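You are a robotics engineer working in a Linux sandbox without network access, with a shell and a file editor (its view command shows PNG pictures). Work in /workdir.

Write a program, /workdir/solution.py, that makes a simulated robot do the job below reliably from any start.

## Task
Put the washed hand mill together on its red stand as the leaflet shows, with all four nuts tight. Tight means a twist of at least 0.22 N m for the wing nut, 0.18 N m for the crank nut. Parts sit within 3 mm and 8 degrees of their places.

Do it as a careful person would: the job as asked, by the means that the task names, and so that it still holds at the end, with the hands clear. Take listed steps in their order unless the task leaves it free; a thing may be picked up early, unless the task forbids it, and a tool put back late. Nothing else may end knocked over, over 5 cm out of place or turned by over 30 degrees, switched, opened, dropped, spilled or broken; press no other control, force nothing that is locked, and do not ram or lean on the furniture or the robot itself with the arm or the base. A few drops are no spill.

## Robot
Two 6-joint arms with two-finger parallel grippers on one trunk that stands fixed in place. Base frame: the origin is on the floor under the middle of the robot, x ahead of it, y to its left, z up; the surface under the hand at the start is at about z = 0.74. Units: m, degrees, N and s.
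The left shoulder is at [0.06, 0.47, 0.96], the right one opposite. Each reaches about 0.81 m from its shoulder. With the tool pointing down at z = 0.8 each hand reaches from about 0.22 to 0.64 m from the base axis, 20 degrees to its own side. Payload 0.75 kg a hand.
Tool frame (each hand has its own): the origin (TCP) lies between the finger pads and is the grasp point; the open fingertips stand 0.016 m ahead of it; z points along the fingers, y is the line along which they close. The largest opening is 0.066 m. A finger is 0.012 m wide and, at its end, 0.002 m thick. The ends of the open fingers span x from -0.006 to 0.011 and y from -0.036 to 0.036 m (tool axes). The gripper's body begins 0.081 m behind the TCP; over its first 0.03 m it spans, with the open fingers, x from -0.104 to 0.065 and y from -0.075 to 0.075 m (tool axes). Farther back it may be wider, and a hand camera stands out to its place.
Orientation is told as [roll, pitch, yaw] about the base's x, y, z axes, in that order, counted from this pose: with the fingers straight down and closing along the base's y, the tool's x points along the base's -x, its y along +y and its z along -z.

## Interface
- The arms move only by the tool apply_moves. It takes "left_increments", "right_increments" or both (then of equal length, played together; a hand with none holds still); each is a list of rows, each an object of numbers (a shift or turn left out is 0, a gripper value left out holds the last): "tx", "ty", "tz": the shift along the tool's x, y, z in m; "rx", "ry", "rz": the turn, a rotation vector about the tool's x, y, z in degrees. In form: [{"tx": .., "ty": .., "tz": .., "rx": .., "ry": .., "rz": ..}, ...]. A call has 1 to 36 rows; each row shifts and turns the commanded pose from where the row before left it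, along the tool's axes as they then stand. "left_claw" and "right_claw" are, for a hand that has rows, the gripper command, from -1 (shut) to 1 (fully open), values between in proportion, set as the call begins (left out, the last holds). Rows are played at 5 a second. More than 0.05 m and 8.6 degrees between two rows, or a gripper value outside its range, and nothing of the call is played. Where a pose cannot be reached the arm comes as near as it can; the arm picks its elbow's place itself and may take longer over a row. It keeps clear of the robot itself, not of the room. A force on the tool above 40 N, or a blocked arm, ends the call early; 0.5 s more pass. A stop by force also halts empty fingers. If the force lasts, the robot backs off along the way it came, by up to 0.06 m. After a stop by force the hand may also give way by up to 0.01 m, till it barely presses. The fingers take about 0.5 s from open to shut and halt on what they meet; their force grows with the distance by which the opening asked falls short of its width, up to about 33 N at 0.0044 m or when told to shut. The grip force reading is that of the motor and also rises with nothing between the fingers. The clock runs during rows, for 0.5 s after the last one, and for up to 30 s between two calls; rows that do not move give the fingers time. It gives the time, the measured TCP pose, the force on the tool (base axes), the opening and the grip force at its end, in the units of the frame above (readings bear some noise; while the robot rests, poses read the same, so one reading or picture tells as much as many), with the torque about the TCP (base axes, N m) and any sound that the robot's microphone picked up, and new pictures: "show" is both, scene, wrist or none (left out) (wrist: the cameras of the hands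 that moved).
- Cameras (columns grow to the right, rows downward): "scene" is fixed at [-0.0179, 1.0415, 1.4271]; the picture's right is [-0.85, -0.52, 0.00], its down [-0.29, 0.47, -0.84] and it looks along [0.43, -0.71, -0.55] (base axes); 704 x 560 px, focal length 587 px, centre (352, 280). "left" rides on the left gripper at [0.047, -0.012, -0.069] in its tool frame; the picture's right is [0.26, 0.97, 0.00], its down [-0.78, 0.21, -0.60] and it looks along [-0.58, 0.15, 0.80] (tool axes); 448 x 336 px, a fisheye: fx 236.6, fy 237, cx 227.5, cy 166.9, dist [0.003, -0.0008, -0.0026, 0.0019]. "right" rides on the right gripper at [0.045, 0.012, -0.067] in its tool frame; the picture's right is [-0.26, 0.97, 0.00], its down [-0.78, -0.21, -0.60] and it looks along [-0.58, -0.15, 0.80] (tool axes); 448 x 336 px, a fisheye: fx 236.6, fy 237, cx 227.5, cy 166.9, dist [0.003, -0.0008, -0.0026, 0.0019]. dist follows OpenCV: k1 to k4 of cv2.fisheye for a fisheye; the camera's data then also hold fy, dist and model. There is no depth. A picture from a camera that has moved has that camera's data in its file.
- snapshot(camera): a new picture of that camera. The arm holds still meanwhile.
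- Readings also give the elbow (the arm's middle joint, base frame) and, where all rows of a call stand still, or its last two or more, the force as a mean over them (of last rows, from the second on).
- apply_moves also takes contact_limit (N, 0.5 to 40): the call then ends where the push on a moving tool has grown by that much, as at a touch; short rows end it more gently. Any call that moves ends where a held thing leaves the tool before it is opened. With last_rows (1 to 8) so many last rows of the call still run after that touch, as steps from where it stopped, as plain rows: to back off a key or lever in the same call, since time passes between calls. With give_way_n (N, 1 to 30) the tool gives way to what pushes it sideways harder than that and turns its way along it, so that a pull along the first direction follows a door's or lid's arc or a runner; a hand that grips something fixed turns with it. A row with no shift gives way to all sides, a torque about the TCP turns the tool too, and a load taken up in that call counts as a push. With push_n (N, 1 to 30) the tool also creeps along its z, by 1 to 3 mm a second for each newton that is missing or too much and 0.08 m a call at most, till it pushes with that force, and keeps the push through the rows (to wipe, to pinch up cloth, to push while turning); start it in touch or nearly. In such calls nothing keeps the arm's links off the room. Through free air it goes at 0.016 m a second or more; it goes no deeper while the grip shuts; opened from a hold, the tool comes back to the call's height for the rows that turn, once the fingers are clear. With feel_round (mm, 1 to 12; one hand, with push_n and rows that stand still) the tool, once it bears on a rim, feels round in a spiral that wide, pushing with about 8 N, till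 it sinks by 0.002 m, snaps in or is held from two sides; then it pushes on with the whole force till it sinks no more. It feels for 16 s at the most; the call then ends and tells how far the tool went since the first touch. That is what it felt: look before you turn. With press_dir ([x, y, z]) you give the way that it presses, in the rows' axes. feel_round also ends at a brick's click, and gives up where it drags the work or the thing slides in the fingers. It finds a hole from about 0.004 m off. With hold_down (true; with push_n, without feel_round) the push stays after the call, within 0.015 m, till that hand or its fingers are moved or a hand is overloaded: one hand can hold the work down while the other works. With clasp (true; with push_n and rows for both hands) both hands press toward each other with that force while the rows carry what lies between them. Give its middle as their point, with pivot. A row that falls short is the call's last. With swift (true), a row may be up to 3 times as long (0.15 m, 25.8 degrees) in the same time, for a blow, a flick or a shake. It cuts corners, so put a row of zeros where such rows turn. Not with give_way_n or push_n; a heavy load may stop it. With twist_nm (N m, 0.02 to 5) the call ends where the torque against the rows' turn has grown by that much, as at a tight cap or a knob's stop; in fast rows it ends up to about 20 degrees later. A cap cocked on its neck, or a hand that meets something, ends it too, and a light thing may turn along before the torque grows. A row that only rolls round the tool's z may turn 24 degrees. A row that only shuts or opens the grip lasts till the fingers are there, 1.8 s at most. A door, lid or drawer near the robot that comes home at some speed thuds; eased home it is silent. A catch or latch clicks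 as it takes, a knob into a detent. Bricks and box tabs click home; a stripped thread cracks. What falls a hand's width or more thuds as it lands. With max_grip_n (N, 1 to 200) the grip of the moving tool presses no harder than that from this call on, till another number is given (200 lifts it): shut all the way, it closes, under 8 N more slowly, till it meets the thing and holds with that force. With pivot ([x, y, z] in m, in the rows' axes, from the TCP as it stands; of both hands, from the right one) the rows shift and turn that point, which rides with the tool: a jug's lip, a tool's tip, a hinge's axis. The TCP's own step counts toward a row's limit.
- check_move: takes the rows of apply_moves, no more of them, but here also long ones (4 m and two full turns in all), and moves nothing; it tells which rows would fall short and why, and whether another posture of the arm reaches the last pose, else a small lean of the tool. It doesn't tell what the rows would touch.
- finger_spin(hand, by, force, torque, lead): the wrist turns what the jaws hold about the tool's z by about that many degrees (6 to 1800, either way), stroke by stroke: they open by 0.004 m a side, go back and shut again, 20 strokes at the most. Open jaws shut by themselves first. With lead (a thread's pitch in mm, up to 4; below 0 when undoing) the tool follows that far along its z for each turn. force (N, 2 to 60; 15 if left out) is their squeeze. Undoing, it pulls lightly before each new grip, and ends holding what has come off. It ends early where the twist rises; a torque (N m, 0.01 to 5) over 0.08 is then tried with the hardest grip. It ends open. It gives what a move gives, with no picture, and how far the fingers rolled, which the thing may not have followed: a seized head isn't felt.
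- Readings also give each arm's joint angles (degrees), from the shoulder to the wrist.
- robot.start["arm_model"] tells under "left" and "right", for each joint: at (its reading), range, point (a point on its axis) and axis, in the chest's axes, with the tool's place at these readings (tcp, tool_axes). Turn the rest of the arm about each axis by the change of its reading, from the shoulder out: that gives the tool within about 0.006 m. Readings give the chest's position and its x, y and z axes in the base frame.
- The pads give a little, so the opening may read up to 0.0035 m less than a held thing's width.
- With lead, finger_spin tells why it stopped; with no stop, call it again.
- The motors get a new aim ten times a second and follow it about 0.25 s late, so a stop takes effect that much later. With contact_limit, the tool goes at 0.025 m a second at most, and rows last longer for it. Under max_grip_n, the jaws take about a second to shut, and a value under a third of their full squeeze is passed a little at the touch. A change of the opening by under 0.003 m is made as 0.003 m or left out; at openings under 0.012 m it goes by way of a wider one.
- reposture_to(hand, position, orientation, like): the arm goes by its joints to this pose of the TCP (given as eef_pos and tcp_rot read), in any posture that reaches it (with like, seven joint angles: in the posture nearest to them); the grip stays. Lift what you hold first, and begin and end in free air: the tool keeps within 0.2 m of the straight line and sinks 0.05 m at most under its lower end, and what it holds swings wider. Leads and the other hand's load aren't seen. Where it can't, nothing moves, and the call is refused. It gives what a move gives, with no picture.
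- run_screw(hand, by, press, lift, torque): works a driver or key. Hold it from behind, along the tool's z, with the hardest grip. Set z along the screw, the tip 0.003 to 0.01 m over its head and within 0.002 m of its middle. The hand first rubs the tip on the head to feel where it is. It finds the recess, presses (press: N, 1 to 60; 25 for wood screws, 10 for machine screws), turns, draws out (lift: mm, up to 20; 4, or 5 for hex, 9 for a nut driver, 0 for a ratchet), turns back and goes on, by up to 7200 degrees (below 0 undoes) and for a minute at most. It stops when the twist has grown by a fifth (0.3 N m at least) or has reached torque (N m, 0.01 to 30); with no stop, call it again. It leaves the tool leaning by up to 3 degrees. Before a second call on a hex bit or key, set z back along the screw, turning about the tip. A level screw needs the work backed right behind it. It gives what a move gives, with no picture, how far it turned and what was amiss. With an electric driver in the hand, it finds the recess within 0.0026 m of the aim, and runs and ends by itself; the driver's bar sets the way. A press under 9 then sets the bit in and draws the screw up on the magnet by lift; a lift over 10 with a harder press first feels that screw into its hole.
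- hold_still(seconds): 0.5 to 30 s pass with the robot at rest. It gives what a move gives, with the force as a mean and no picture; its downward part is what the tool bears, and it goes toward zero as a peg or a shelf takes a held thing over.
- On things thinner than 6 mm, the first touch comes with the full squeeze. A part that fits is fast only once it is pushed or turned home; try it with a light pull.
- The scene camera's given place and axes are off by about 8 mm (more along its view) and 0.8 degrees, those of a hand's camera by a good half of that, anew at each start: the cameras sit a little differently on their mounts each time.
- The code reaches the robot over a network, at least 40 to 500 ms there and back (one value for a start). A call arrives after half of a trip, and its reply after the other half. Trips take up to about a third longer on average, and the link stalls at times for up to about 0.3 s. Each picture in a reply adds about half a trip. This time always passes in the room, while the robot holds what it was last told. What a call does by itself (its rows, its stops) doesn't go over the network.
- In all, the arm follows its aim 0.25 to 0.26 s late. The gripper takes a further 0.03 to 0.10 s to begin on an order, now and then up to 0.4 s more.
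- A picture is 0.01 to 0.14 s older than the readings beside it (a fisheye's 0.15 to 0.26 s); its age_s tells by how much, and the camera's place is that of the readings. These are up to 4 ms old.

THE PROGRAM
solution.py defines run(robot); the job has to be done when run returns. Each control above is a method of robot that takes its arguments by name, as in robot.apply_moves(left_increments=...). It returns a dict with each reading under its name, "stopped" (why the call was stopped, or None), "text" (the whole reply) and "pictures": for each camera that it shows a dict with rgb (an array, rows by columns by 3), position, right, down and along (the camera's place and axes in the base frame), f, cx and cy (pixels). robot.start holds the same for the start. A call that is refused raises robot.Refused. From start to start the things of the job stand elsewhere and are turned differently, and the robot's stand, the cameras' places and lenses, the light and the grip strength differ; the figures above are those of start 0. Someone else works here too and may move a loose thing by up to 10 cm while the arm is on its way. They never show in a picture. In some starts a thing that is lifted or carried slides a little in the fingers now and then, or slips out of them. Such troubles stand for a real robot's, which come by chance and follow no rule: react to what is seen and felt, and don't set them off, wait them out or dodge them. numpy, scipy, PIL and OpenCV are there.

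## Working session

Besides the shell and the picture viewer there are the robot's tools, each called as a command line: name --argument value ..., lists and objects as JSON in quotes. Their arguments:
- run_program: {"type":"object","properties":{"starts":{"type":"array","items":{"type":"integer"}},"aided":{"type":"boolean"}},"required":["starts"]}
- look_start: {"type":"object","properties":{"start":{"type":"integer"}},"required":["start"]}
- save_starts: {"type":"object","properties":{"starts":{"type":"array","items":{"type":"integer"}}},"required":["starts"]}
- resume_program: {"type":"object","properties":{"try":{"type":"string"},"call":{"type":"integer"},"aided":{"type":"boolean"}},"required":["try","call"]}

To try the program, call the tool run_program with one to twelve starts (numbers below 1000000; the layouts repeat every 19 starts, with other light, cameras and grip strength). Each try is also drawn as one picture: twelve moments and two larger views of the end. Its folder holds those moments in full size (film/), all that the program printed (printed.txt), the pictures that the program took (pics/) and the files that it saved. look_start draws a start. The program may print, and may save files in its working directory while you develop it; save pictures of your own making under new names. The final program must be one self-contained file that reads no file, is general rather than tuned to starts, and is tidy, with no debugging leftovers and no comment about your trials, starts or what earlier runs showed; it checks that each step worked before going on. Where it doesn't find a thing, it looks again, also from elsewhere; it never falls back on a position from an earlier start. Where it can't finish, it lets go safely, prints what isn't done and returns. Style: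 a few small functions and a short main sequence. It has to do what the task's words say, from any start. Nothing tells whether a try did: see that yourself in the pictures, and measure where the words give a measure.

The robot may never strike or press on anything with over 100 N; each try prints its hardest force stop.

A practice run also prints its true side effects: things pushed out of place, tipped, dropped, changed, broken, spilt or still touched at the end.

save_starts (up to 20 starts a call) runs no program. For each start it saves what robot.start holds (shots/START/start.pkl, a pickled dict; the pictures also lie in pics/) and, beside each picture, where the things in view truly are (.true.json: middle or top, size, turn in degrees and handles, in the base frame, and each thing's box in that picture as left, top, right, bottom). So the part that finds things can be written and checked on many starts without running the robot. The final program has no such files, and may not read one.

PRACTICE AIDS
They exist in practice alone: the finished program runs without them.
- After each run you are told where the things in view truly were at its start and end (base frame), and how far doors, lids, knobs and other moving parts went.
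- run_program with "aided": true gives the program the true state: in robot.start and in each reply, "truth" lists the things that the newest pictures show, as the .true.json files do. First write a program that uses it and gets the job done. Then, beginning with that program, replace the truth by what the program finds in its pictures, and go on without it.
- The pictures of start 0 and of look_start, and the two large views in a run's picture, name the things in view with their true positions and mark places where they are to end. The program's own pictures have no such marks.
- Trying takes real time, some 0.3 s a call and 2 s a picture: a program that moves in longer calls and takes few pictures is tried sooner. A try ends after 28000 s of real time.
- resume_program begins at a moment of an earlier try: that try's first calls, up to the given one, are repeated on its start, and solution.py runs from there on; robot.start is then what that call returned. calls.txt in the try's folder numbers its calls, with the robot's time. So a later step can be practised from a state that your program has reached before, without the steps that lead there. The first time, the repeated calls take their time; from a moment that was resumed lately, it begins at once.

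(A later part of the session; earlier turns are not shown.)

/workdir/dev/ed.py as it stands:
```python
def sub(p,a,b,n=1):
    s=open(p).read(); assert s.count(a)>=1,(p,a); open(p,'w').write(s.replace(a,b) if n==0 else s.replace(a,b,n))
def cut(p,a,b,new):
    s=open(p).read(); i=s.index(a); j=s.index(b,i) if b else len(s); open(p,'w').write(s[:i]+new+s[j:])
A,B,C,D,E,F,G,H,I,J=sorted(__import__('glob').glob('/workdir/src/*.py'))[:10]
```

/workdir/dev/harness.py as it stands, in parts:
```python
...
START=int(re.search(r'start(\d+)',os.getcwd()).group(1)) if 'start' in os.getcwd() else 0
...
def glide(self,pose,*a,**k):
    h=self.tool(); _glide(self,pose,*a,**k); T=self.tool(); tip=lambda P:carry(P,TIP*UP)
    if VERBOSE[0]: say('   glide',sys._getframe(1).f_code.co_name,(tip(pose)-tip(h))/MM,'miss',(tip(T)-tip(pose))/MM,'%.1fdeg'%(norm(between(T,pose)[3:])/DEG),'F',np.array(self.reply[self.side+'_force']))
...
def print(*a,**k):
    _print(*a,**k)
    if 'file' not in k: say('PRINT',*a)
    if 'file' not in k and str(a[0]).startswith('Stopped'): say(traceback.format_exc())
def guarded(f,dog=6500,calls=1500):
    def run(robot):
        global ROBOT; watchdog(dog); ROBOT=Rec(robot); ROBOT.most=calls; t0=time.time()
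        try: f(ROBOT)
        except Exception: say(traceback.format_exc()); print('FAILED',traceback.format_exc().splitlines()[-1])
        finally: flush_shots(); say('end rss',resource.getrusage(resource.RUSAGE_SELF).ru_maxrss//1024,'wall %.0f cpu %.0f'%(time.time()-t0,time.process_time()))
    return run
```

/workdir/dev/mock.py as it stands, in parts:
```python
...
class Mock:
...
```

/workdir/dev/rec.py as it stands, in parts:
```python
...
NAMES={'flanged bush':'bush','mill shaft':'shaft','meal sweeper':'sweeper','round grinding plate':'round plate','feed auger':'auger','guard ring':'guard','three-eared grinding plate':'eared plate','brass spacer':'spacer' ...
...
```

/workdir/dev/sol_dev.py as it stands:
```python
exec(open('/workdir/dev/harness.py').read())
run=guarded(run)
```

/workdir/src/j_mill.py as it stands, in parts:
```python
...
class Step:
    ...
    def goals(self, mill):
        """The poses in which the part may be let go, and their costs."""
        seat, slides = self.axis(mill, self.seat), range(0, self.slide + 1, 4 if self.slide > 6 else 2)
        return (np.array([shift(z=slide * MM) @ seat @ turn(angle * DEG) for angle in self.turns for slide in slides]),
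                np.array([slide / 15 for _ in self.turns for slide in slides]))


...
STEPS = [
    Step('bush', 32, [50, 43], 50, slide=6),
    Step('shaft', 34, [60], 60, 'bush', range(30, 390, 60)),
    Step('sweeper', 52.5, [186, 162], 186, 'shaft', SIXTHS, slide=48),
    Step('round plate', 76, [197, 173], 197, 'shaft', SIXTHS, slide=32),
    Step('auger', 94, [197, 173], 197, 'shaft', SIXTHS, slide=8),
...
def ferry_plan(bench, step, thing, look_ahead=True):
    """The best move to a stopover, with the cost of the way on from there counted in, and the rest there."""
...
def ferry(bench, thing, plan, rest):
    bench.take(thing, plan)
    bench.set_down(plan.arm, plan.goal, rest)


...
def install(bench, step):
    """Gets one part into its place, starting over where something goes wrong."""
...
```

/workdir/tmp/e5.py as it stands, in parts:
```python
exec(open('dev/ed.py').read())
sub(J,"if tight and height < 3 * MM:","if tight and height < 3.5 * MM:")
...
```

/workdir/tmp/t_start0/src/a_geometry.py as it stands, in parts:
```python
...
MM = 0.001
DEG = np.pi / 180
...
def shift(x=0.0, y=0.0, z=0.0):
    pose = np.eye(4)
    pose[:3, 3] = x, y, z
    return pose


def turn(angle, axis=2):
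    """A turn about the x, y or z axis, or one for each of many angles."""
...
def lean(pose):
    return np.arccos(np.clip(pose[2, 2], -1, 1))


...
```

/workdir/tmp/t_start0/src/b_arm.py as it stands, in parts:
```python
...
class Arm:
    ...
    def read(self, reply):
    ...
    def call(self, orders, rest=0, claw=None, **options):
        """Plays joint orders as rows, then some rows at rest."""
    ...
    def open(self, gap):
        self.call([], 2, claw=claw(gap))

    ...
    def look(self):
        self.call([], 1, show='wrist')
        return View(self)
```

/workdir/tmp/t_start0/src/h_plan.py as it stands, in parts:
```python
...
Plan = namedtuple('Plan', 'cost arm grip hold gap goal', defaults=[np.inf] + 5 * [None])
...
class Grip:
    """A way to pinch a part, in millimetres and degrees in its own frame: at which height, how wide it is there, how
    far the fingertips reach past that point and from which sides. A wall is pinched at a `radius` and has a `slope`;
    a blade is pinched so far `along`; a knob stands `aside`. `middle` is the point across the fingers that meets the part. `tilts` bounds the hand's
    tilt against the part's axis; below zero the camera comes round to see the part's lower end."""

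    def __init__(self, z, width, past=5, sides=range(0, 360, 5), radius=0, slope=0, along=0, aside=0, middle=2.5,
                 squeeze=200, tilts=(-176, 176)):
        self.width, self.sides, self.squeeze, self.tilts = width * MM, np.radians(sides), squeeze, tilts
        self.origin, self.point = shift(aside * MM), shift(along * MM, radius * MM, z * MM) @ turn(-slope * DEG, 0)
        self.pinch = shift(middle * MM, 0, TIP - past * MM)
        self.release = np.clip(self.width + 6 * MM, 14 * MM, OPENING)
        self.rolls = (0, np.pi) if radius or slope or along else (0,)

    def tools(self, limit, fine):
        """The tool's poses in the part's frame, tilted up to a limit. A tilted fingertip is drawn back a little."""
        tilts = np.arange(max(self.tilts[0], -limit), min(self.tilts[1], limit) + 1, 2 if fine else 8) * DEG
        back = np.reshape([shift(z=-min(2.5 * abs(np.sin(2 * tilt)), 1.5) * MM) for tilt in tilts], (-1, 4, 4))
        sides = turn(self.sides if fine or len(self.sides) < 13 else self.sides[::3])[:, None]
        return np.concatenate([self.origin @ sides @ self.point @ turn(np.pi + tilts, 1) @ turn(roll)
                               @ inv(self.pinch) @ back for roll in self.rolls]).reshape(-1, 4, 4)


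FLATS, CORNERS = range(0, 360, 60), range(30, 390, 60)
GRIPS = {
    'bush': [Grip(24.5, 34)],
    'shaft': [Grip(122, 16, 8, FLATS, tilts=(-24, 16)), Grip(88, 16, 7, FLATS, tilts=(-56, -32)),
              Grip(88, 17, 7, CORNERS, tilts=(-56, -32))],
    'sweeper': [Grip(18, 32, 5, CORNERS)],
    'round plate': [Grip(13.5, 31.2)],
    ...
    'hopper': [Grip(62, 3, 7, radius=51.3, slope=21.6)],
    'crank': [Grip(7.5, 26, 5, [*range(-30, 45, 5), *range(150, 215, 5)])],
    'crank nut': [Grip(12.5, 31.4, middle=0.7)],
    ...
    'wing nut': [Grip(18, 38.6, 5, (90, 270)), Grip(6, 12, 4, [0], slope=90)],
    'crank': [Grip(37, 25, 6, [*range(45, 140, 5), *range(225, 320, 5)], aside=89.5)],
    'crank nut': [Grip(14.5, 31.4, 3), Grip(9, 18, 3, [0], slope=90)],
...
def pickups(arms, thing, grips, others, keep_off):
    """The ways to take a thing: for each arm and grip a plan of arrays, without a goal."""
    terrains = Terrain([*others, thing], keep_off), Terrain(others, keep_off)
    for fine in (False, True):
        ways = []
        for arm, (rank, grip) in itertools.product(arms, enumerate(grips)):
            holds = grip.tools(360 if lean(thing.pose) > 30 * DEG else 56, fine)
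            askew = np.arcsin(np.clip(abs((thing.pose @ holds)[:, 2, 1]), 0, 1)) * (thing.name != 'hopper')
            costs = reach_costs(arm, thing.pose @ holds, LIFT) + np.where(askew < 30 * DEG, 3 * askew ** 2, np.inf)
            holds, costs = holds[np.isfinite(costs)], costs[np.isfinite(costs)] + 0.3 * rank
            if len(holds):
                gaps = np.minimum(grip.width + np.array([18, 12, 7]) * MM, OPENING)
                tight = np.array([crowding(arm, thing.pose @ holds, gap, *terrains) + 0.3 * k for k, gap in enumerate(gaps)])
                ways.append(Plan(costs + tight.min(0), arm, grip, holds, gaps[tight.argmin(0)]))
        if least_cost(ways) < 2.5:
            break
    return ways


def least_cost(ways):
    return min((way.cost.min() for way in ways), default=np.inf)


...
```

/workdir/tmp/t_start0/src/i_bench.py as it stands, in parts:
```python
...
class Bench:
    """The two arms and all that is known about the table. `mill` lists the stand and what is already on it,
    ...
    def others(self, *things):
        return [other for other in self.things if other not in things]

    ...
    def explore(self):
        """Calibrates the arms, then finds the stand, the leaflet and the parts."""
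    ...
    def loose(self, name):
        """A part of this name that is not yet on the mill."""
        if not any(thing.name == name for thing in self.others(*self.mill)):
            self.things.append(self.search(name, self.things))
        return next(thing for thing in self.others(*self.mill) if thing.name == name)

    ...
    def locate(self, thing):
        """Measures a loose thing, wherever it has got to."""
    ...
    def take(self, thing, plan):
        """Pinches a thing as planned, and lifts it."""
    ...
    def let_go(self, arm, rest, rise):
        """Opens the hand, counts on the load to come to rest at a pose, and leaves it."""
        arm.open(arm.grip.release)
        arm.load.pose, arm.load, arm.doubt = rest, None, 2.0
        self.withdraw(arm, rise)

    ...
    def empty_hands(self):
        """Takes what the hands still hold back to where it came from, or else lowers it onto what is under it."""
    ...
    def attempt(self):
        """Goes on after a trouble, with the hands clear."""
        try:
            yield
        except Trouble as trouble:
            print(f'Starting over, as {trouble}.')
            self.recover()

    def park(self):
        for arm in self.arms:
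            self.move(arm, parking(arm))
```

View /workdir/tmp/sheet.jpg

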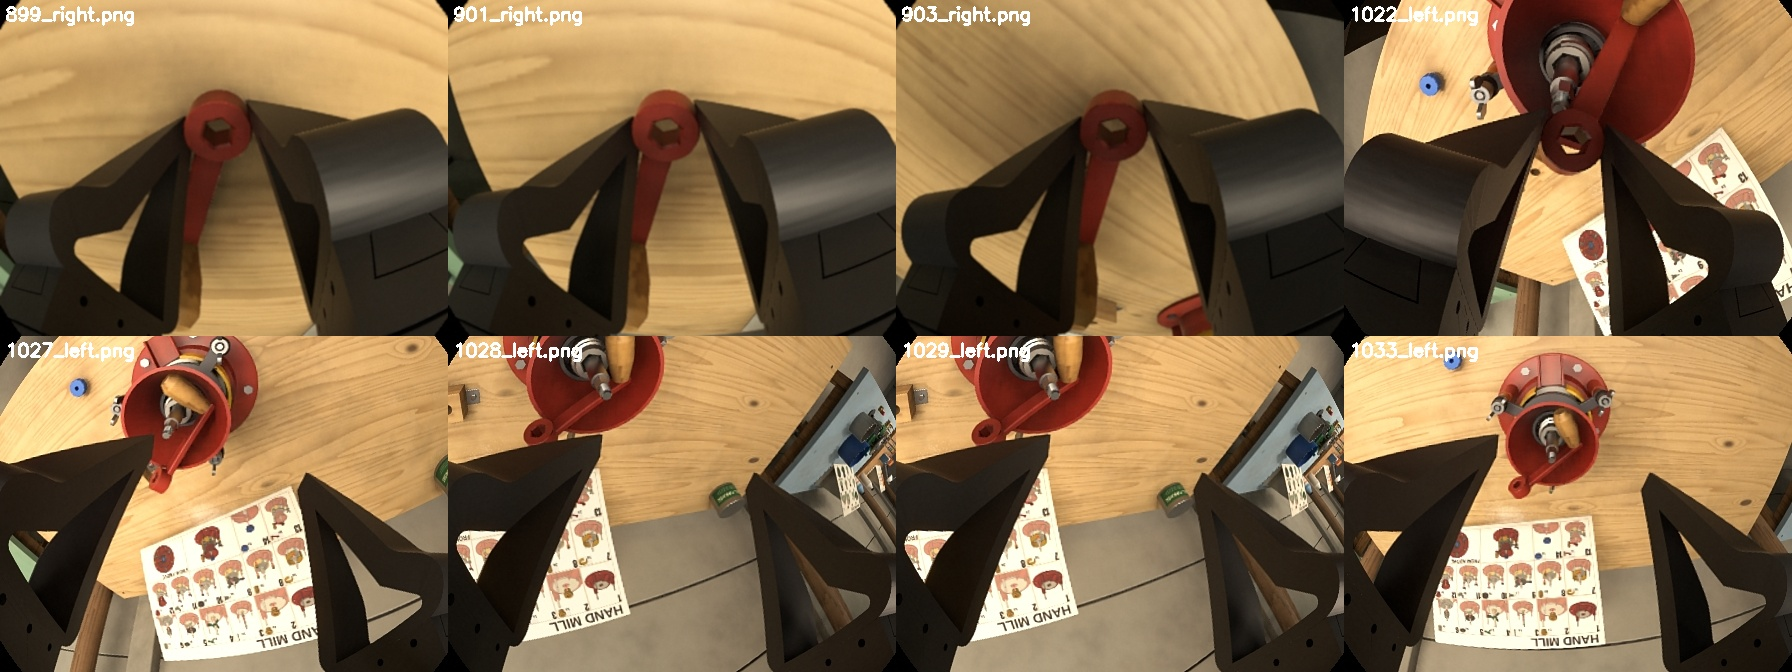

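```bash
cd /workdir && python3 - <<'EOF'
import json,numpy as np
for n in('899_right','913_left','919_left','921_left','925_left'):
    j=json.load(open(f'runs/025_start172/pics/{n}.json')); R=np.c_[j['right'],j['down'],j['along']]
    s=1 if 'left' in n else -1
    M=np.c_[[0.26*s,0.97,0],[-0.78,0.21*s,-0.6],[-0.58,0.15*s,0.8]]; T=R@M.T
    print(n,np.round(j['position'],3),'tool x',T[:,0].round(2),'z',T[:,2].round(2))
EOF
cat > solution.py <<'EOF'
exec(open('/workdir/dev/harness.py').read())
def crank_truth(arm): return next((t for t in arm.reply.get('truth') or [] if t['name']=='mill crank'),{})
def test(robot):
    b=Bench(robot); b.park(); b.explore(); t=b.loose('crank'); step=STEPS[-2]
    b.locate(t); plan,rest=ferry_plan(b,step,t); ferry(b,t,plan,rest)
    rng=np.random.default_rng(START)
    trials=[(z,past,side,tilt) for z,past,sides in((7.5,5,(0,40,-30,180)),(10.5,3.5,(90,270,60))) for side in sides for tilt in(0,-24,-40,24,40)]
    done=0
    for k in rng.permutation(len(trials)):
        z,past,side,tilt=trials[k]; g=Grip(z,26,past,[side],tilts=(tilt,tilt))
        if least_cost(pickups(b.arms,t,[g],b.others(t),b.keep_off))>7 or done>=17: continue
        done+=1
        with b.attempt():
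            b.locate(t)
            w=min(pickups(b.arms,t,[g],b.others(t),b.keep_off),key=lambda w:w.cost.min()-3*(w.arm.side=='left')); a=w.arm
            b.take(t,Plan(0,a,g,w.hold[0],w.gap[0])); out=['%.1fmm %.0fN:%s'%(a.gap/MM,a.reply[a.side+'_grip_force'],crank_truth(a).get('tilt'))]
            for f in(22,15,10,7,5,3):
                if (crank_truth(a).get('tilt') or 0)>9: break
                a.call([],4,claw=-1,max_grip_n=f,show='wrist'); out.append('%.0fN:%s'%(a.reply[a.side+'_grip_force'],crank_truth(a).get('tilt')))
            print(a.side[0],trials[k],*out)
            a.glide(shift(z=-1*MM)@a.source@a.grasp if lean(t.pose)<8*DEG else a.source@w.hold[0],free=False); b.let_go(a,a.source,30*MM)
        b.empty_hands()
    b.park()
run=guarded(test,2500,900)
EOF
```

```text
899_right [ 0.404 -0.233  0.828] tool x [-0.95 -0.32 -0.  ] z [-0.   -0.01 -1.  ]
913_left [ 0.345 -0.018  0.823] tool x [ 0.51  0.79 -0.37] z [-0.17 -0.32 -0.93]
919_left [ 0.35  -0.017  0.805] tool x [ 0.52  0.78 -0.37] z [-0.17 -0.32 -0.93]
921_left [ 0.35  -0.017  0.834] tool x [ 0.51  0.79 -0.36] z [-0.17 -0.32 -0.93]
925_left [0.413 0.299 1.03 ] tool x [-0.43  0.9  -0.09] z [ 0.1  -0.05 -0.99]
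```

run_program --starts '[172,171]' --aided true

```text
start 172: the program ran to its end; ended at 148 s after 42 calls; force stops 0; side effects: none; picture: runs/026_start172/film.png
truly, at the start (base frame, m): flanged bush middle [0.317, -0.114, 0.754], turned -69.0 degrees; mill shaft middle [0.54, 0.077, 0.825], turned -90.0 degrees; meal sweeper middle [0.637, 0.029, 0.751], turned 164.0 degrees; round grinding plate middle [0.308, 0.472, 0.749], turned -88.0 degrees; feed auger middle [0.492, -0.072, 0.76], turned -117.0 degrees; guard ring middle [0.324, 0.622, 0.76], turned 90.0 degrees; three-eared grinding plate middle [0.508, 0.518, 0.749], turned -50.0 degrees; brass spacer middle [0.296, 0.387, 0.753], turned 159.0 degrees; rubber buffer middle [0.283, 0.069, 0.744], turned 55.0 degrees; brass spacer middle [0.307, 0.205, 0.753], turned 47.0 degrees; rubber buffer middle [0.327, -0.212, 0.744], turned 140.0 degrees; brass spacer middle [0.399, 0.027, 0.753], turned 112.0 degrees; rubber buffer middle [0.4, 0.081, 0.744], turned -104.0 degrees; mill hopper middle [0.522, 0.746, 0.775], turned -103.0 degrees; mill crank middle [0.493, -0.241, 0.77], turned -13.0 degrees; wing nut middle [0.461, 0.112, 0.749], turned 53.0 degrees
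truly, at the end (base frame, m): mill shaft middle [0.54, 0.077, 0.825], turned -90.0 degrees; meal sweeper middle [0.637, 0.029, 0.751], turned 164.0 degrees; round grinding plate middle [0.308, 0.472, 0.749], turned -88.0 degrees; feed auger middle [0.492, -0.072, 0.76], turned -117.0 degrees; guard ring middle [0.324, 0.622, 0.76], turned 90.0 degrees; three-eared grinding plate middle [0.508, 0.518, 0.749], turned -50.0 degrees; brass spacer middle [0.296, 0.387, 0.753], turned 159.0 degrees; rubber buffer middle [0.283, 0.069, 0.744], turned 55.0 degrees; brass spacer middle [0.307, 0.205, 0.753], turned 47.0 degrees; rubber buffer middle [0.327, -0.212, 0.744], turned 140.0 degrees; brass spacer middle [0.399, 0.027, 0.753], turned 112.0 degrees; rubber buffer middle [0.4, 0.081, 0.744], turned -104.0 degrees; mill hopper middle [0.522, 0.746, 0.775], turned -103.0 degrees; mill crank middle [0.493, -0.241, 0.77], turned -13.0 degrees; wing nut middle [0.461, 0.112, 0.749], turned 53.0 degrees; wing nut middle [0.568, 0.301, 0.749], turned 74.0 degrees
FAILED StopIteration

start 171: the program ran to its end; ended at 157 s after 42 calls; force stops 0; side effects: none; picture: runs/026_start171/film.png
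truly, at the start (base frame, m): flanged bush middle [0.313, -0.075, 0.754], turned -81.0 degrees; mill shaft middle [0.59, 0.077, 0.825], turned -90.0 degrees; meal sweeper middle [0.415, -0.16, 0.751], turned 9.0 degrees; round grinding plate middle [0.388, 0.375, 0.749], turned 65.0 degrees; feed auger middle [0.398, 0.078, 0.76], turned -66.0 degrees; guard ring middle [0.409, 0.538, 0.76], turned 42.0 degrees; three-eared grinding plate middle [0.588, 0.525, 0.749], turned 0.0 degrees; brass spacer middle [0.509, 0.406, 0.753], turned -47.0 degrees; rubber buffer middle [0.574, -0.127, 0.744], turned -158.0 degrees; brass spacer middle [0.393, -0.083, 0.753], turned -90.0 degrees; rubber buffer middle [0.53, -0.007, 0.744], turned -175.0 degrees; brass spacer middle [0.38, -0.243, 0.753], turned -43.0 degrees; rubber buffer middle [0.374, 0.008, 0.744], turned 26.0 degrees; mill hopper middle [0.645, 0.721, 0.775], turned -168.0 degrees; mill crank middle [0.681, -0.118, 0.77], turned -20.0 degrees; wing nut middle [0.525, 0.084, 0.749], turned -155.0 degrees
truly, at the end (base frame, m): flanged bush middle [0.313, -0.075, 0.754], turned -81.0 degrees; mill shaft middle [0.59, 0.077, 0.825], turned -90.0 degrees; meal sweeper middle [0.415, -0.16, 0.751], turned 9.0 degrees; round grinding plate middle [0.388, 0.375, 0.749], turned 65.0 degrees; feed auger middle [0.398, 0.078, 0.76], turned -66.0 degrees; guard ring middle [0.409, 0.538, 0.76], turned 42.0 degrees; three-eared grinding plate middle [0.588, 0.525, 0.749], turned 0.0 degrees; brass spacer middle [0.509, 0.406, 0.753], turned -47.0 degrees; rubber buffer middle [0.574, -0.127, 0.744], turned -158.0 degrees; brass spacer middle [0.393, -0.083, 0.753], turned -90.0 degrees; rubber buffer middle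 [0.53, -0.007, 0.744], turned -175.0 degrees; brass spacer middle [0.38, -0.243, 0.753], turned -43.0 degrees; rubber buffer middle [0.374, 0.008, 0.744], turned 26.0 degrees; mill hopper middle [0.645, 0.721, 0.775], turned -168.0 degrees; mill crank middle [0.681, -0.118, 0.77], turned -20.0 degrees; wing nut middle [0.525, 0.084, 0.749], turned -155.0 degrees
FAILED StopIteration
```

```bash
cd /workdir && sed -i 's/ferry_plan(b,step,t)/ferry_plan(b,step,t,False)/' solution.py && cp solution.py dev/exp_crank.py
```

```text
(no output)
```

run_program --starts '[172,171]' --aided true

```text
start 172: the program ran to its end; ended at 624 s after 282 calls; force stops 0; side effects: none; picture: runs/027_start172/film.png
truly, at the start (base frame, m): flanged bush middle [0.317, -0.114, 0.754], turned -69.0 degrees; mill shaft middle [0.54, 0.077, 0.825], turned -90.0 degrees; meal sweeper middle [0.637, 0.029, 0.751], turned 164.0 degrees; round grinding plate middle [0.308, 0.472, 0.749], turned -88.0 degrees; feed auger middle [0.492, -0.072, 0.76], turned -117.0 degrees; guard ring middle [0.324, 0.622, 0.76], turned 90.0 degrees; three-eared grinding plate middle [0.508, 0.518, 0.749], turned -50.0 degrees; brass spacer middle [0.296, 0.387, 0.753], turned 159.0 degrees; rubber buffer middle [0.283, 0.069, 0.744], turned 55.0 degrees; brass spacer middle [0.307, 0.205, 0.753], turned 47.0 degrees; rubber buffer middle [0.327, -0.212, 0.744], turned 140.0 degrees; brass spacer middle [0.399, 0.027, 0.753], turned 112.0 degrees; rubber buffer middle [0.4, 0.081, 0.744], turned -104.0 degrees; mill hopper middle [0.522, 0.746, 0.775], turned -103.0 degrees; mill crank middle [0.493, -0.241, 0.77], turned -13.0 degrees; wing nut middle [0.461, 0.112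, 0.749], turned 53.0 degrees
truly, at the end (base frame, m): flanged bush middle [0.317, -0.114, 0.754], turned -69.0 degrees; mill shaft middle [0.54, 0.077, 0.825], turned -90.0 degrees; meal sweeper middle [0.637, 0.029, 0.751], turned 164.0 degrees; round grinding plate middle [0.308, 0.472, 0.749], turned -88.0 degrees; feed auger middle [0.492, -0.072, 0.76], turned -117.0 degrees; guard ring middle [0.324, 0.622, 0.76], turned 90.0 degrees; three-eared grinding plate middle [0.508, 0.518, 0.749], turned -50.0 degrees; brass spacer middle [0.296, 0.387, 0.753], turned 159.0 degrees; rubber buffer middle [0.283, 0.069, 0.744], turned 55.0 degrees; brass spacer middle [0.307, 0.205, 0.753], turned 47.0 degrees; rubber buffer middle [0.327, -0.212, 0.744], turned 140.0 degrees; brass spacer middle [0.399, 0.027, 0.753], turned 112.0 degrees; rubber buffer middle [0.4, 0.081, 0.744], turned -104.0 degrees; mill hopper middle [0.522, 0.746, 0.775], turned -103.0 degrees; mill crank middle [0.358, -0.087, 0.755], turned 100.0 degrees; wing nut middle [0.461, 0.112, 0.749], turned 53.0 degrees
r (7.5, 5, 180, 0) 25.0mm 28N:1 28N:1 15N:20
Starting over, as the right arm was stopped (stopped in row 4 (right hand): the held thing left the tool; the commanded pose is now the measured one).
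r (7.5, 5, 0, -40) 25.0mm 28N:0 28N:0 14N:6 10N:17
r (7.5, 5, -30, 24) 25.3mm 28N:0 28N:0 15N:21
Starting over, as the right arm was stopped (stopped in row 4 (right hand): the held thing left the tool; the commanded pose is now the measured one).
r (7.5, 5, 0, -24) 25.0mm 28N:0 28N:0 15N:16
r (7.5, 5, 40, -24) 24.6mm 27N:5 27N:5 14N:12
Starting over, as the right arm was stopped (stopped in row 4 (right hand): the held thing left the tool; the commanded pose is now the measured one).
r (7.5, 5, -30, 0) 25.3mm 28N:0 28N:0 15N:20
Starting over, as the right arm was stopped (stopped in row 4 (right hand): the held thing left the tool; the commanded pose is now the measured one).
r (7.5, 5, 180, 24) 25.0mm 28N:0 28N:0 15N:18
r (10.5, 3.5, 60, -40) 25.0mm 28N:0 29N:0 14N:34
Starting over, as the right arm was stopped (stopped in row 4 (right hand): the held thing left the tool; the commanded pose is now the measured one).
FAILED ValueError: min() iterable argument is empty

start 171: the program ran to its end; ended at 378 s after 134 calls; force stops 0; side effects: none; picture: runs/027_start171/film.png
truly, at the start (base frame, m): flanged bush middle [0.313, -0.075, 0.754], turned -81.0 degrees; mill shaft middle [0.59, 0.077, 0.825], turned -90.0 degrees; meal sweeper middle [0.415, -0.16, 0.751], turned 9.0 degrees; round grinding plate middle [0.388, 0.375, 0.749], turned 65.0 degrees; feed auger middle [0.398, 0.078, 0.76], turned -66.0 degrees; guard ring middle [0.409, 0.538, 0.76], turned 42.0 degrees; three-eared grinding plate middle [0.588, 0.525, 0.749], turned 0.0 degrees; brass spacer middle [0.509, 0.406, 0.753], turned -47.0 degrees; rubber buffer middle [0.574, -0.127, 0.744], turned -158.0 degrees; brass spacer middle [0.393, -0.083, 0.753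], turned -90.0 degrees; rubber buffer middle [0.53, -0.007, 0.744], turned -175.0 degrees; brass spacer middle [0.38, -0.243, 0.753], turned -43.0 degrees; rubber buffer middle [0.374, 0.008, 0.744], turned 26.0 degrees; mill hopper middle [0.645, 0.721, 0.775], turned -168.0 degrees; mill crank middle [0.681, -0.118, 0.77], turned -20.0 degrees; wing nut middle [0.525, 0.084, 0.749], turned -155.0 degrees
truly, at the end (base frame, m): flanged bush middle [0.313, -0.075, 0.754], turned -81.0 degrees; mill shaft middle [0.59, 0.077, 0.825], turned -90.0 degrees; meal sweeper middle [0.415, -0.16, 0.751], turned 9.0 degrees; round grinding plate middle [0.388, 0.375, 0.749], turned 65.0 degrees; feed auger middle [0.389, 0.069, 0.76], turned -71.0 degrees; guard ring middle [0.409, 0.538, 0.76], turned 42.0 degrees; three-eared grinding plate middle [0.588, 0.525, 0.749], turned 0.0 degrees; brass spacer middle [0.509, 0.406, 0.753], turned -47.0 degrees; rubber buffer middle [0.574, -0.127, 0.744], turned -158.0 degrees; brass spacer middle [0.393, -0.083, 0.753], turned -90.0 degrees; rubber buffer middle [0.53, -0.007, 0.744], turned -175.0 degrees; brass spacer middle [0.38, -0.243, 0.753], turned -43.0 degrees; rubber buffer middle [0.374, 0.008, 0.744], turned 26.0 degrees; mill hopper middle [0.645, 0.721, 0.775], turned -168.0 degrees; mill crank middle [0.44, 0.068, 0.77], turned 66.0 degrees; wing nut middle [0.525, 0.084, 0.749], turned -155.0 degrees
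l (10.5, 3.5, 270, 0) 25.2mm 29N:0 29N:0 16N:0 9N:0 9N:0 6N:1 4N:20
Starting over, as the left arm was stopped (stopped in row 7 (left hand): the held thing left the tool; the commanded pose is now the measured one).
l (10.5, 3.5, 90, 40) 25.8mm 28N:1 29N:1 16N:6 9N:0 9N:0 6N:0 3N:0
Starting over, as the left arm was stopped (stopped in row 3 (left hand): the held thing left the tool; the commanded pose is now the measured one).
FAILED ValueError: min() iterable argument is empty
```

```bash
cd /workdir && cat > tmp/g1.py <<'EOF'
import pickle,glob,numpy as np
for d in sorted(glob.glob('runs/02[34]*')):
    f=open(d+'/log.pkl','rb'); G={'left':[],'right':[]}
    try:
        for _ in range(400):
            e=pickle.load(f)
            for s in G: G[s].append(e[2][s+'_grip_force'])
    except EOFError: pass
    print(d[-3:],[int(max(g)) for g in G.values()],end='; ')
EOF
python3 tmp/g1.py
cat > tmp/e6.py <<'EOF'
exec(open('dev/ed.py').read())
sub(H,"    'crank': [Grip(7.5, 26, 5, [*range(-30, 45, 5), *range(150, 215, 5)])],","    'crank': [Grip(10.2, 26, 4, either_way(90, 15), tilts=(-32, 32))],")
sub(H,"    'crank': [Grip(37, 25, 6, [*range(45, 140, 5), *range(225, 320, 5)], aside=89.5)],","    'crank': [Grip(37, 25, 6, either_way(90, 25), aside=89.5), Grip(7.5, 26, 5, either_way(0, 25))],")
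sub(H,"FLATS, CORNERS = ","def either_way(side, leeway):\n    return [side + half + angle for half in (0, 180) for angle in np.linspace(-leeway, leeway, 5)]\n\n\nFLATS, CORNERS = ")
EOF
python3 tmp/e6.py
cat > solution.py <<'EOF'
exec(open('/workdir/dev/harness.py').read())
def tr(arm,t): return min((x for x in arm.reply.get('truth') or [] if NAMES.get(x['name'])==t.name),key=lambda x:norm(t.centre-x['centre']),default={'tilt':0,'centre':[0,0,0]})
def trial(b,t,g,text):
    with b.attempt():
        b.locate(t); W=[w for w in pickups(b.arms,t,[g],b.others(t),b.keep_off) if w.cost.min()<9]
        if not W: return
        w=min(W,key=lambda w:w.cost.min()); a=w.arm; k=w.cost.argmin()
        b.take(t,Plan(0,a,g,w.hold[k],w.gap[k])); a.glide(shift(z=7*MM)@a.source@w.hold[k]); a.look(); z0=tr(a,t)['centre'][2]
        out=['%.1fmm %.0fN:%s'%(a.gap/MM,a.reply[a.side+'_grip_force'],tr(a,t).get('tilt'))]
        with suppress(Trouble):
            for f in(17,12,7):
                a.call([],4,claw=-1,max_grip_n=f,show='wrist'); x=tr(a,t); out.append('%.0fN:%s/%.0f'%(a.reply[a.side+'_grip_force'],x.get('tilt'),(x['centre'][2]-z0)/MM))
                if z0-x['centre'][2]>2.5*MM: break
        print(a.side[0],text,*out)
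        with suppress(Trouble): a.glide(a.source@w.hold[k],free=False)
        b.let_go(a,a.source,30*MM)
    b.empty_hands()
def test(robot):
    b=Bench(robot); b.park(); b.explore(); t=b.loose('crank'); step=STEPS[-2]
    b.locate(t); plan,rest=ferry_plan(b,step,t,False); ferry(b,t,plan,rest)
    rng=np.random.default_rng(START)
    trials=[(0,side,tilt) for side in(90,75,105,270,255,285) for tilt in(0,-16,-32,16,32)]+[(1,side,tilt) for side in(90,65,295) for tilt in(0,-32,32)]
    done=0
    for k in rng.permutation(len(trials)):
        knob,side,tilt=trials[k]; g=Grip(37,25,6,[side],aside=89.5,tilts=(tilt,tilt)) if knob else Grip(10.2,26,4,[side],tilts=(tilt,tilt))
        if least_cost(pickups(b.arms,t,[g],b.others(t),b.keep_off))>7 or done>=12: continue
        done+=1; trial(b,t,g,trials[k])
    for n in('guard','hopper','eared plate','round plate','sweeper','auger'): trial(b,b.loose(n),GRIPS[n][0],n)
    b.park()
run=guarded(test,2500,900)
EOF
```

```text
133 [32, 32]; 136 [33, 33]; 137 [30, 30]; 138 [31, 0]; 139 [30, 0]; 140 [33, 0]; 142 [0, 32]; 144 [27, 27]; 147 [33, 33]; 148 [33, 0]; 150 [33, 0]; 151 [23, 0]; 152 [33, 0]; 153 [26, 0]; 154 [29, 29]; 155 [26, 0]; 158 [33, 0]; 160 [31, 31]; 161 [0, 24]; 162 [33, 0]; 163 [23, 23]; 164 [33, 33]; 169 [22, 0]; 170 [23, 0]; 
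```

run_program --starts '[172,171]' --aided true

```text
start 172: the program ran to its end; ended at 914 s after 421 calls; force stops 0; side effects: none; picture: runs/028_start172/film.png
truly, at the start (base frame, m): flanged bush middle [0.317, -0.114, 0.754], turned -69.0 degrees; mill shaft middle [0.54, 0.077, 0.825], turned -90.0 degrees; meal sweeper middle [0.637, 0.029, 0.751], turned 164.0 degrees; round grinding plate middle [0.308, 0.472, 0.749], turned -88.0 degrees; feed auger middle [0.492, -0.072, 0.76], turned -117.0 degrees; guard ring middle [0.324, 0.622, 0.76], turned 90.0 degrees; three-eared grinding plate middle [0.508, 0.518, 0.749], turned -50.0 degrees; brass spacer middle [0.296, 0.387, 0.753], turned 159.0 degrees; rubber buffer middle [0.283, 0.069, 0.744], turned 55.0 degrees; brass spacer middle [0.307, 0.205, 0.753], turned 47.0 degrees; rubber buffer middle [0.327, -0.212, 0.744], turned 140.0 degrees; brass spacer middle [0.399, 0.027, 0.753], turned 112.0 degrees; rubber buffer middle [0.4, 0.081, 0.744], turned -104.0 degrees; mill hopper middle [0.522, 0.746, 0.775], turned -103.0 degrees; mill crank middle [0.493, -0.241, 0.77], turned -13.0 degrees; wing nut middle [0.461, 0.112, 0.749], turned 53.0 degrees
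truly, at the end (base frame, m): mill shaft middle [0.54, 0.077, 0.825], turned -90.0 degrees; meal sweeper middle [0.637, 0.029, 0.751], turned 164.0 degrees; round grinding plate middle [0.307, 0.474, 0.749], turned -89.0 degrees; feed auger middle [0.492, -0.07, 0.76], turned -117.0 degrees; guard ring middle [0.327, 0.623, 0.76], turned 87.0 degrees; three-eared grinding plate middle [0.508, 0.519, 0.749], turned -47.0 degrees; brass spacer middle [0.296, 0.387, 0.753], turned 159.0 degrees; rubber buffer middle [0.283, 0.069, 0.744], turned 55.0 degrees; brass spacer middle [0.307, 0.205, 0.753], turned 47.0 degrees; rubber buffer middle [0.327, -0.212, 0.744], turned 140.0 degrees; rubber buffer middle [0.4, 0.081, 0.744], turned -104.0 degrees; mill hopper middle [0.52, 0.746, 0.775], turned -100.0 degrees; wing nut middle [0.461, 0.112, 0.749], turned 53.0 degrees; crank nut middle [0.336, 0.093, 0.749], turned 4.0 degrees
l (0, 105, 32) 24.6mm 28N:0 17N:1/0 12N:1/1 8N:1/1
r (0, 105, -32) 24.5mm 28N:1 17N:1/0 12N:1/0 8N:1/-2
l (0, 270, 0) 25.3mm 28N:0 17N:0/-1 12N:0/-1 8N:0/-1
r (1, 65, -32) 23.0mm 28N:0 17N:0/-2 12N:0/-2 9N:0/-2
r (0, 90, -32) 25.3mm 27N:0 17N:0/0 11N:0/0 9N:1/-1
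l (0, 105, 16) 24.6mm 28N:0 17N:0/0 11N:0/0 8N:0/0
l (0, 285, 16) 24.5mm 28N:1 17N:1/0 11N:1/0 8N:1/0
r (0, 90, -16) 25.3mm 28N:0 18N:0/-1 11N:0/-1 8N:0/-1
r (0, 75, -16) 24.6mm 28N:0 17N:0/0 11N:0/-1 9N:1/-3
l (0, 255, 0) 24.6mm 28N:1 17N:1/0 12N:1/0 8N:1/0
r (0, 105, 0) 24.6mm 28N:0 17N:0/-1 12N:0/0 9N:0/-1
l (0, 255, -16) 24.6mm 28N:1 17N:1/0 12N:1/-1 8N:2/-1
l guard 2.9mm 28N:1 17N:1/-2 12N:1/-2 9N:1/-2
l hopper 2.2mm 28N:1 17N:1/-1 12N:1/-2 8N:1/-2
l eared plate 57.1mm 28N:0 18N:0/0 12N:0/0 7N:1/-5
l round plate 31.7mm 28N:0 17N:0/0 11N:0/0 9N:0/-1
r auger 34.1mm 28N:1 17N:0/1 12N:0/1 8N:0/1

start 171: the program ran to its end; ended at 928 s after 429 calls; force stops 0; side effects: none; picture: runs/028_start171/film.png
truly, at the start (base frame, m): flanged bush middle [0.313, -0.075, 0.754], turned -81.0 degrees; mill shaft middle [0.59, 0.077, 0.825], turned -90.0 degrees; meal sweeper middle [0.415, -0.16, 0.751], turned 9.0 degrees; round grinding plate middle [0.388, 0.375, 0.749], turned 65.0 degrees; feed auger middle [0.398, 0.078, 0.76], turned -66.0 degrees; guard ring middle [0.409, 0.538, 0.76], turned 42.0 degrees; three-eared grinding plate middle [0.588, 0.525, 0.749], turned 0.0 degrees; brass spacer middle [0.509, 0.406, 0.753], turned -47.0 degrees; rubber buffer middle [0.574, -0.127, 0.744], turned -158.0 degrees; brass spacer middle [0.393, -0.083, 0.753], turned -90.0 degrees; rubber buffer middle [0.53, -0.007, 0.744], turned -175.0 degrees; brass spacer middle [0.38, -0.243, 0.753], turned -43.0 degrees; rubber buffer middle [0.374, 0.008, 0.744], turned 26.0 degrees; mill hopper middle [0.645, 0.721, 0.775], turned -168.0 degrees; mill crank middle [0.681, -0.118, 0.77], turned -20.0 degrees; wing nut middle [0.525, 0.084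, 0.749], turned -155.0 degrees
truly, at the end (base frame, m): flanged bush middle [0.313, -0.075, 0.754], turned -81.0 degrees; mill shaft middle [0.59, 0.077, 0.825], turned -90.0 degrees; meal sweeper middle [0.415, -0.161, 0.751], turned 9.0 degrees; round grinding plate middle [0.389, 0.377, 0.749], turned 65.0 degrees; feed auger middle [0.395, 0.079, 0.76], turned -73.0 degrees; guard ring middle [0.406, 0.538, 0.76], turned 42.0 degrees; three-eared grinding plate middle [0.59, 0.527, 0.749], turned 0.0 degrees; brass spacer middle [0.509, 0.406, 0.753], turned -47.0 degrees; rubber buffer middle [0.574, -0.127, 0.744], turned -158.0 degrees; brass spacer middle [0.393, -0.083, 0.753], turned -90.0 degrees; rubber buffer middle [0.53, -0.007, 0.744], turned -175.0 degrees; brass spacer middle [0.38, -0.243, 0.753], turned -43.0 degrees; rubber buffer middle [0.356, 0.065, 0.744], turned 19.0 degrees; mill hopper middle [0.644, 0.721, 0.775], turned -167.0 degrees; mill crank middle [0.446, 0.056, 0.77], turned 31.0 degrees; wing nut middle [0.525, 0.084, 0.749], turned -155.0 degrees
l (1, 295, 0) 22.8mm 29N:0 18N:0/-3
l (1, 295, -32) 23.1mm 29N:1 18N:1/0 13N:1/0 6N:1/0
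r (0, 90, -16) 25.2mm 30N:1 18N:1/0 12N:1/-1 7N:1/-3
l (1, 90, 0) 23.1mm 29N:0 18N:0/0 12N:1/-4
l (0, 255, 0) 24.5mm 29N:1 18N:1/0 12N:1/0 6N:0/0
l (0, 255, -16) 24.5mm 29N:0 18N:0/0 12N:0/0 6N:1/-1
l (0, 75, 32) 24.8mm 29N:0 17N:0/0 12N:3/-1 6N:6/-3
r (0, 255, 32) 24.5mm 29N:1 18N:0/-3
l (0, 270, -16) 25.2mm 29N:0 18N:0/0 12N:0/-1 6N:0/-1
r (0, 255, 16) 24.5mm 29N:0 18N:0/-2 12N:0/-2 6N:0/-3
l (0, 255, -32) 24.5mm 29N:0 18N:0/0 12N:0/0 6N:0/-1
l (1, 65, 0) 23.1mm 29N:0 18N:0/-1 12N:0/-3
l guard 3.7mm 30N:0 18N:1/0 12N:1/-1 7N:2/-2
l hopper 1.7mm 29N:1 18N:1/-1 11N:1/-1 7N:2/-4
l eared plate 57.8mm 29N:1 18N:1/0 11N:1/0 6N:1/-1
l round plate 31.6mm 29N:1 17N:0/0 12N:0/0 6N:0/0
r sweeper 31.3mm 30N:0 18N:0/-2 12N:0/-2 6N:0/-2
l auger 34.0mm 29N:0 18N:0/0 12N:0/0 6N:0/0
```

```bash
cd /workdir
cat > tmp/e7.py <<'EOF'
exec(open('dev/ed.py').read())
cut(H,'    """A way to pinch a part,','        self.origin,','''    """A way to pinch a part, in millimetres and degrees in its own frame: at which height, how wide it is there, how
    far the fingertips reach past that point and from which sides. A wall is pinched at a `radius` and has a `slope`;
    a blade is pinched so far `along`; a knob stands `aside`. `middle` is the point across the fingers that meets the
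    part. `tilts` bounds the hand's tilt against the part's axis; below zero the camera comes round to see the part's
    lower end. A grip in which the part may swing has a `cost`."""

    def __init__(self, z, width, past=5, sides=range(0, 360, 5), radius=0, slope=0, along=0, aside=0, middle=2.5,
                 squeeze=200, tilts=(-176, 176), cost=0):
        self.width, self.sides = width * MM, np.radians(sides)
        self.squeeze, self.tilts, self.cost = squeeze, tilts, cost
''')
sub(H,"Grip(7.5, 26, 5, either_way(0, 25))","Grip(7.5, 26, 5, either_way(0, 25), cost=3)")
sub(H,"either_way(90, 25), aside","either_way(90, 35), aside")
sub(H,"+ 0.3 * rank","+ 0.3 * rank + grip.cost")
EOF
python3 tmp/e7.py; sed -n 28,55p dev/mock.py | cut -c1-260
```

```text
            q=unchain(s.P[h]); q=q-lead(q-lead(q)); assert np.isfinite(q).all(),'nan order'
            T=s.A[h].shoulder@chain(q); r[h+'_eef_pos']=T[:3,3]; r[h+'_tcp_rot']=Rotation.from_matrix((T@turn(np.pi,1))[:3,:3]).as_euler('xyz',degrees=True)
            q=np.degrees(q); q[[0,3,5]]*=-s.A[h].outward; r[h+'_joint angles']=np.insert(q,2,0); r[h+'_finger_gap']=s.gap[h]
        if k.get('twist_nm')==0.15 and len(rows:=k.get('left_increments') or k['right_increments'])>3 and abs(rows[0]['rz'])<7.1:
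            s.slow=getattr(s,'slow',0)+1
            if s.slow%3==0: r['stopped']='twist'
        return r
_lead=lead; lead=lambda q,side=0:_lead(q)
def shut(a,g): a.call([],3,claw=claw(g.width)); return True
Arm.shut=shut; Arm.twist=lambda a:1.0
class View:
    def __init__(s,a): s.q=a.q; s.arm=a
fit=lambda *a,**k:(np.eye(4),0.7); weigh=lambda *a:0.7
def best_turn(t,v,o,d,*a):
    if t.name=='crank': t.pose=shift(*t.pose[:3,3])@turn(heading(B.mill[0].pose)+CRANK_HEADING+(0 if getattr(t,'k',0) else 2.5)); t.k=1
feel_tight_=feel_tight; feel_tight=lambda *a:feel_tight_(*a) or True
def height_over_seat(b,s,t):
    if s.offset(b.mill,t)[0]>5*MM: return np.inf
    assert len(b.close_up(t.name,t.centre))==2; return s.offset(b.mill,t)[1]
def explore(b):
    global B; B=b; b.survey(); F,b.keep_off=pickle.load(open(f'/workdir/tmp/found{N}.pkl','rb')); b.things=[Thing(*f) for f in F]; b.mill=b.things[:1]; b.ground=hull(height_map(b.things)); b.table=cv2.dilate(b.ground.astype(np.uint8),disc(10))>0
Bench.explore=explore
Bench.search=lambda b,name,known,spot=None:Thing(name,shift(0.416,-0.124,TABLE))
for N in [int(a) for a in sys.argv[1:] if a.isdigit()]:
    t0=time.time(); m=Mock(N); print('start',N,end=': ')
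    try: run(m)
    except Exception: traceback.print_exc()
    print('    calls',m.n,'pics',m.pics,'rows',m.rows,'%.0fs'%(time.time()-t0),'rss',resource.getrusage(resource.RUSAGE_SELF).ru_maxrss//1024,flush=True)
```

```bash
cd /workdir && cat > tmp/p3.py <<'EOF'
import sys; args=sys.argv[1:]; sys.argv=sys.argv[:1]
exec(open('dev/mock.py').read())
for N in map(int,args):
  print('\nstart',N,end=': ')
  for extra in(0,45,90,135):
    m=Mock(N); b=Bench(m); b.survey=lambda:0; b.park(); b.explore()
    for s in STEPS[:-2]:
        t=b.loose(s.name); t.pose=s.goals(b.mill)[0][0]; b.mill.append(t)
    t=b.loose('crank'); c=t.centre; t.pose=shift(*c)@turn(extra*DEG)@shift(*-c)@t.pose
    try: install(b,STEPS[-2])
    except Trouble as e: print('FAIL',e)
EOF
export OMP_NUM_THREADS=1; (timeout 550 python3 tmp/p3.py 0 2 4 6 8 10 12 14 16 18 > tmp/o1.txt 2>&1 & timeout 550 python3 tmp/p3.py 1 3 5 7 9 11 13 15 17 > tmp/o2.txt 2>&1; wait); cat tmp/o1.txt tmp/o2.txt | sed 's/cra //g; s/ d0//g' | cut -c1-250 | uniq
```

```text
start 0: | f(R3.7 g0) L0.1 t8/8 | f(R5.6 g2) L0.0 t0/0 | f(R4.0 g0) L0.1 t8/8 | f(R6.0 g1) L0.4 t16/16 
start 2: | f(R1.4 g0) L0.0 t0/0 | f(R1.4 g0) L0.0 t0/0 | f(R1.4 g0) L0.0 t0/0 | f(R1.4 g0) L0.0 t0/0 
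start 4: | f(R1.5 g0) L0.0 t0/0 | f(R1.4 g0) L0.1 t8/8 | f(R1.3 g1) L0.0 t0/0 | f(R1.7 g0) L0.0 t0/0 
start 6: | f(R1.3 g1) L0.1 t8/8 | f(R1.2 g1) L0.1 t8/8 | f(R1.2 g1) L0.1 t8/8 | f(R1.0 g0) L0.0 t0/0 
start 8: | f(R8.2 g1) L1.0 t24/24 | f(R5.3 g1) L0.1 t8/8 | f(L7.5 g1) L0.0 t0/0 | f(R5.5 g1) L0.1 t8/8 
start 10: | f(R2.3 g0) L0.0 t0/0 | f(R3.0 g0) L0.0 t0/0 | f(R3.5 g0) L1.0 t16/16 | f(R3.6 g1) L0.5 t16/16 
start 12: | f(R1.1 g0) L0.0 t0/0 | f(R1.1 g0) L0.0 t0/0 | f(R1.2 g0) L0.0 t0/0 | f(R1.6 g0) L0.0 t0/0 
start 14: | L1.0 t24/24 | f(R3.6 g0) L2.0 t32/32 | f(L1.5 g1) L0.0 t0/0 | L2.1 t16/16 
start 16: | f(R1.2 g0) L0.1 t8/8 | L2.4 t32/32 | f(R1.5 g1) L0.1 t8/8 | f(R1.5 g1) L0.1 t8/8 
start 18: | f(R0.6 g0) L0.0 t0/0 | f(R0.7 g0) L0.3 t8/8 | f(R2.4 g0) L1.8 t24/24 | f(R0.8 g1) L0.0 t0/0 
start 1: | f(R0.9 g0) L0.0 t0/0 | f(R1.0 g0) L0.0 t0/0 | f(R1.0 g0) L0.0 t0/0 | f(R1.1 g0) L0.1 t8/8 
start 3: | f(R4.4 g1) L2.0 t32/32 | L3.3 t32/32 | f(R3.4 g0) L0.0 t0/0 | f(R3.9 g0) L1.0 t24/24 
start 5: | f(R1.9 g0) L0.1 t8/8 | f(R1.9 g0) L0.0 t0/0 | f(R1.9 g0) L0.1 t8/8 | f(R1.8 g0) L0.1 t8/8 
start 7: | f(R3.6 g1) L0.0 t0/0 | f(R2.3 g0) L0.0 t0/0 | f(R4.9 g2) L0.0 t0/0 | f(R3.4 g0) L0.1 t8/8 
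start 9: | R0.4 t16/16 | R0.5 t16/16 | R0.4 t16/16 | R0.5 t16/16 
start 11: | f(R0.5 g0) L0.0 t0/0 | f(R0.8 g0) L0.3 t8/8 | f(R0.8 g0) L0.3 t8/8 | f(R1.0 g1) L0.1 t8/8 
start 13: | L3.8 t30/30 | f(L5.6 g2) L0.0 t0/0 | 
    !! make_ready Trouble the crank cannot be taken as it lies Starting over, as the crank cannot be taken as it lies.

    !! make_ready Trouble the crank cannot be taken as it lies Starting over, as the crank cannot be taken as it lies.

    !! make_ready Trouble the crank cannot be taken as it lies Starting over, as the crank cannot be taken as it lies.

    !! make_ready Trouble the crank cannot be taken as it lies Starting over, as the crank cannot be taken as it lies.

    !! make_ready Trouble the crank cannot be taken as it lies Starting over, as the crank cannot be taken as it lies.

    !! make_ready Trouble the crank cannot be taken as it lies Starting over, as the crank cannot be taken as it lies.

    !! make_ready Trouble the crank cannot be taken as it lies Starting over, as the crank cannot be taken as it lies.

    !! make_ready Trouble the crank cannot be taken as it lies Starting over, as the crank cannot be taken as it lies.

    !! make_ready Trouble the crank cannot be taken as it lies Starting over, as the crank cannot be taken as it lies.

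    !! install Trouble the crank could not be put in its place FAIL the crank could not be put in its place
| f(L4.6 g1) L0.0 t0/0 
start 15: | f(R10.6 g1) L1.5 t24/24 | f(R6.0 g1) L0.1 t8/8 | 
    !! make_ready Trouble the crank cannot be taken as it lies Starting over, as the crank cannot be taken as it lies.

    !! make_ready Trouble the crank cannot be taken as it lies Starting over, as the crank cannot be taken as it lies.

    !! make_ready Trouble the crank cannot be taken as it lies Starting over, as the crank cannot be taken as it lies.

    !! make_ready Trouble the crank cannot be taken as it lies Starting over, as the crank cannot be taken as it lies.

    !! make_ready Trouble the crank cannot be taken as it lies Starting over, as the crank cannot be taken as it lies.

    !! make_ready Trouble the crank cannot be taken as it lies Starting over, as the crank cannot be taken as it lies.

    !! make_ready Trouble the crank cannot be taken as it lies Starting over, as the crank cannot be taken as it lies.

    !! make_ready Trouble the crank cannot be taken as it lies Starting over, as the crank cannot be taken as it lies.

    !! make_ready Trouble the crank cannot be taken as it lies Starting over, as the crank cannot be taken as it lies.

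    !! install Trouble the crank could not be put in its place FAIL the crank could not be put in its place
| f(R6.3 g1) L0.1 t8/8 
start 17: | f(R6.4 g2) L0.1 t0/0 | f(R6.4 g2) L0.1 t0/0 | f(R6.6 g0) L1.7 t32/32 | f(R5.1 g1) L0.1 t0/0 
```

```bash
cd /workdir && cat > tmp/e8.py <<'EOF'
exec(open('dev/ed.py').read())
sub(H,"Grip(7.5, 26, 5, either_way(0, 25), cost=3)]","Grip(10.2, 26, 4, either_way(90, 40), tilts=(-56, 56), cost=2),\n              Grip(7.5, 26, 5, either_way(0, 30), cost=3), Grip(37, 25, 6, aside=89.5, cost=4)]")
sub(H,"aside=89.5), Grip(10.2","aside=89.5),\n              Grip(10.2")
EOF
python3 tmp/e8.py; export OMP_NUM_THREADS=1; (timeout 550 python3 tmp/p3.py 13 17 > tmp/o1.txt 2>&1 & timeout 550 python3 tmp/p3.py 15 8 > tmp/o2.txt 2>&1; wait); cat tmp/o1.txt tmp/o2.txt | sed 's/cra //g; s/ d0//g' | cut -c1-250 | grep -v "^$" | uniq; cp dev/sol_dev.py solution.py; sed -i 's/guarded(run)/guarded(run,8000,1700)/' solution.py dev/sol_dev.py; cat solution.py
```

```text
start 13: | L3.8 t30/30 | f(L6.0 g3) L0.0 t0/0 | f(R14.3 g4) L0.1 t8/8 | f(L4.6 g1) L0.0 t0/0 
start 17: | f(R5.7 g2) L0.0 t0/0 | f(R7.4 g2) L1.7 t32/32 | f(R6.6 g0) L1.7 t32/32 | f(R5.1 g1) L0.1 t0/0 
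start 15: | f(R10.6 g1) L1.5 t24/24 | f(R6.0 g1) L0.1 t8/8 | f(R10.9 g4) L1.5 t24/24 | f(R6.3 g1) L0.1 t8/8 
start 8: | f(R8.2 g1) L1.0 t24/24 | f(R5.3 g1) L0.1 t8/8 | f(L7.5 g1) L0.0 t0/0 | f(R5.5 g1) L0.1 t8/8 
exec(open('/workdir/dev/harness.py').read())
run=guarded(run,8000,1700)
```

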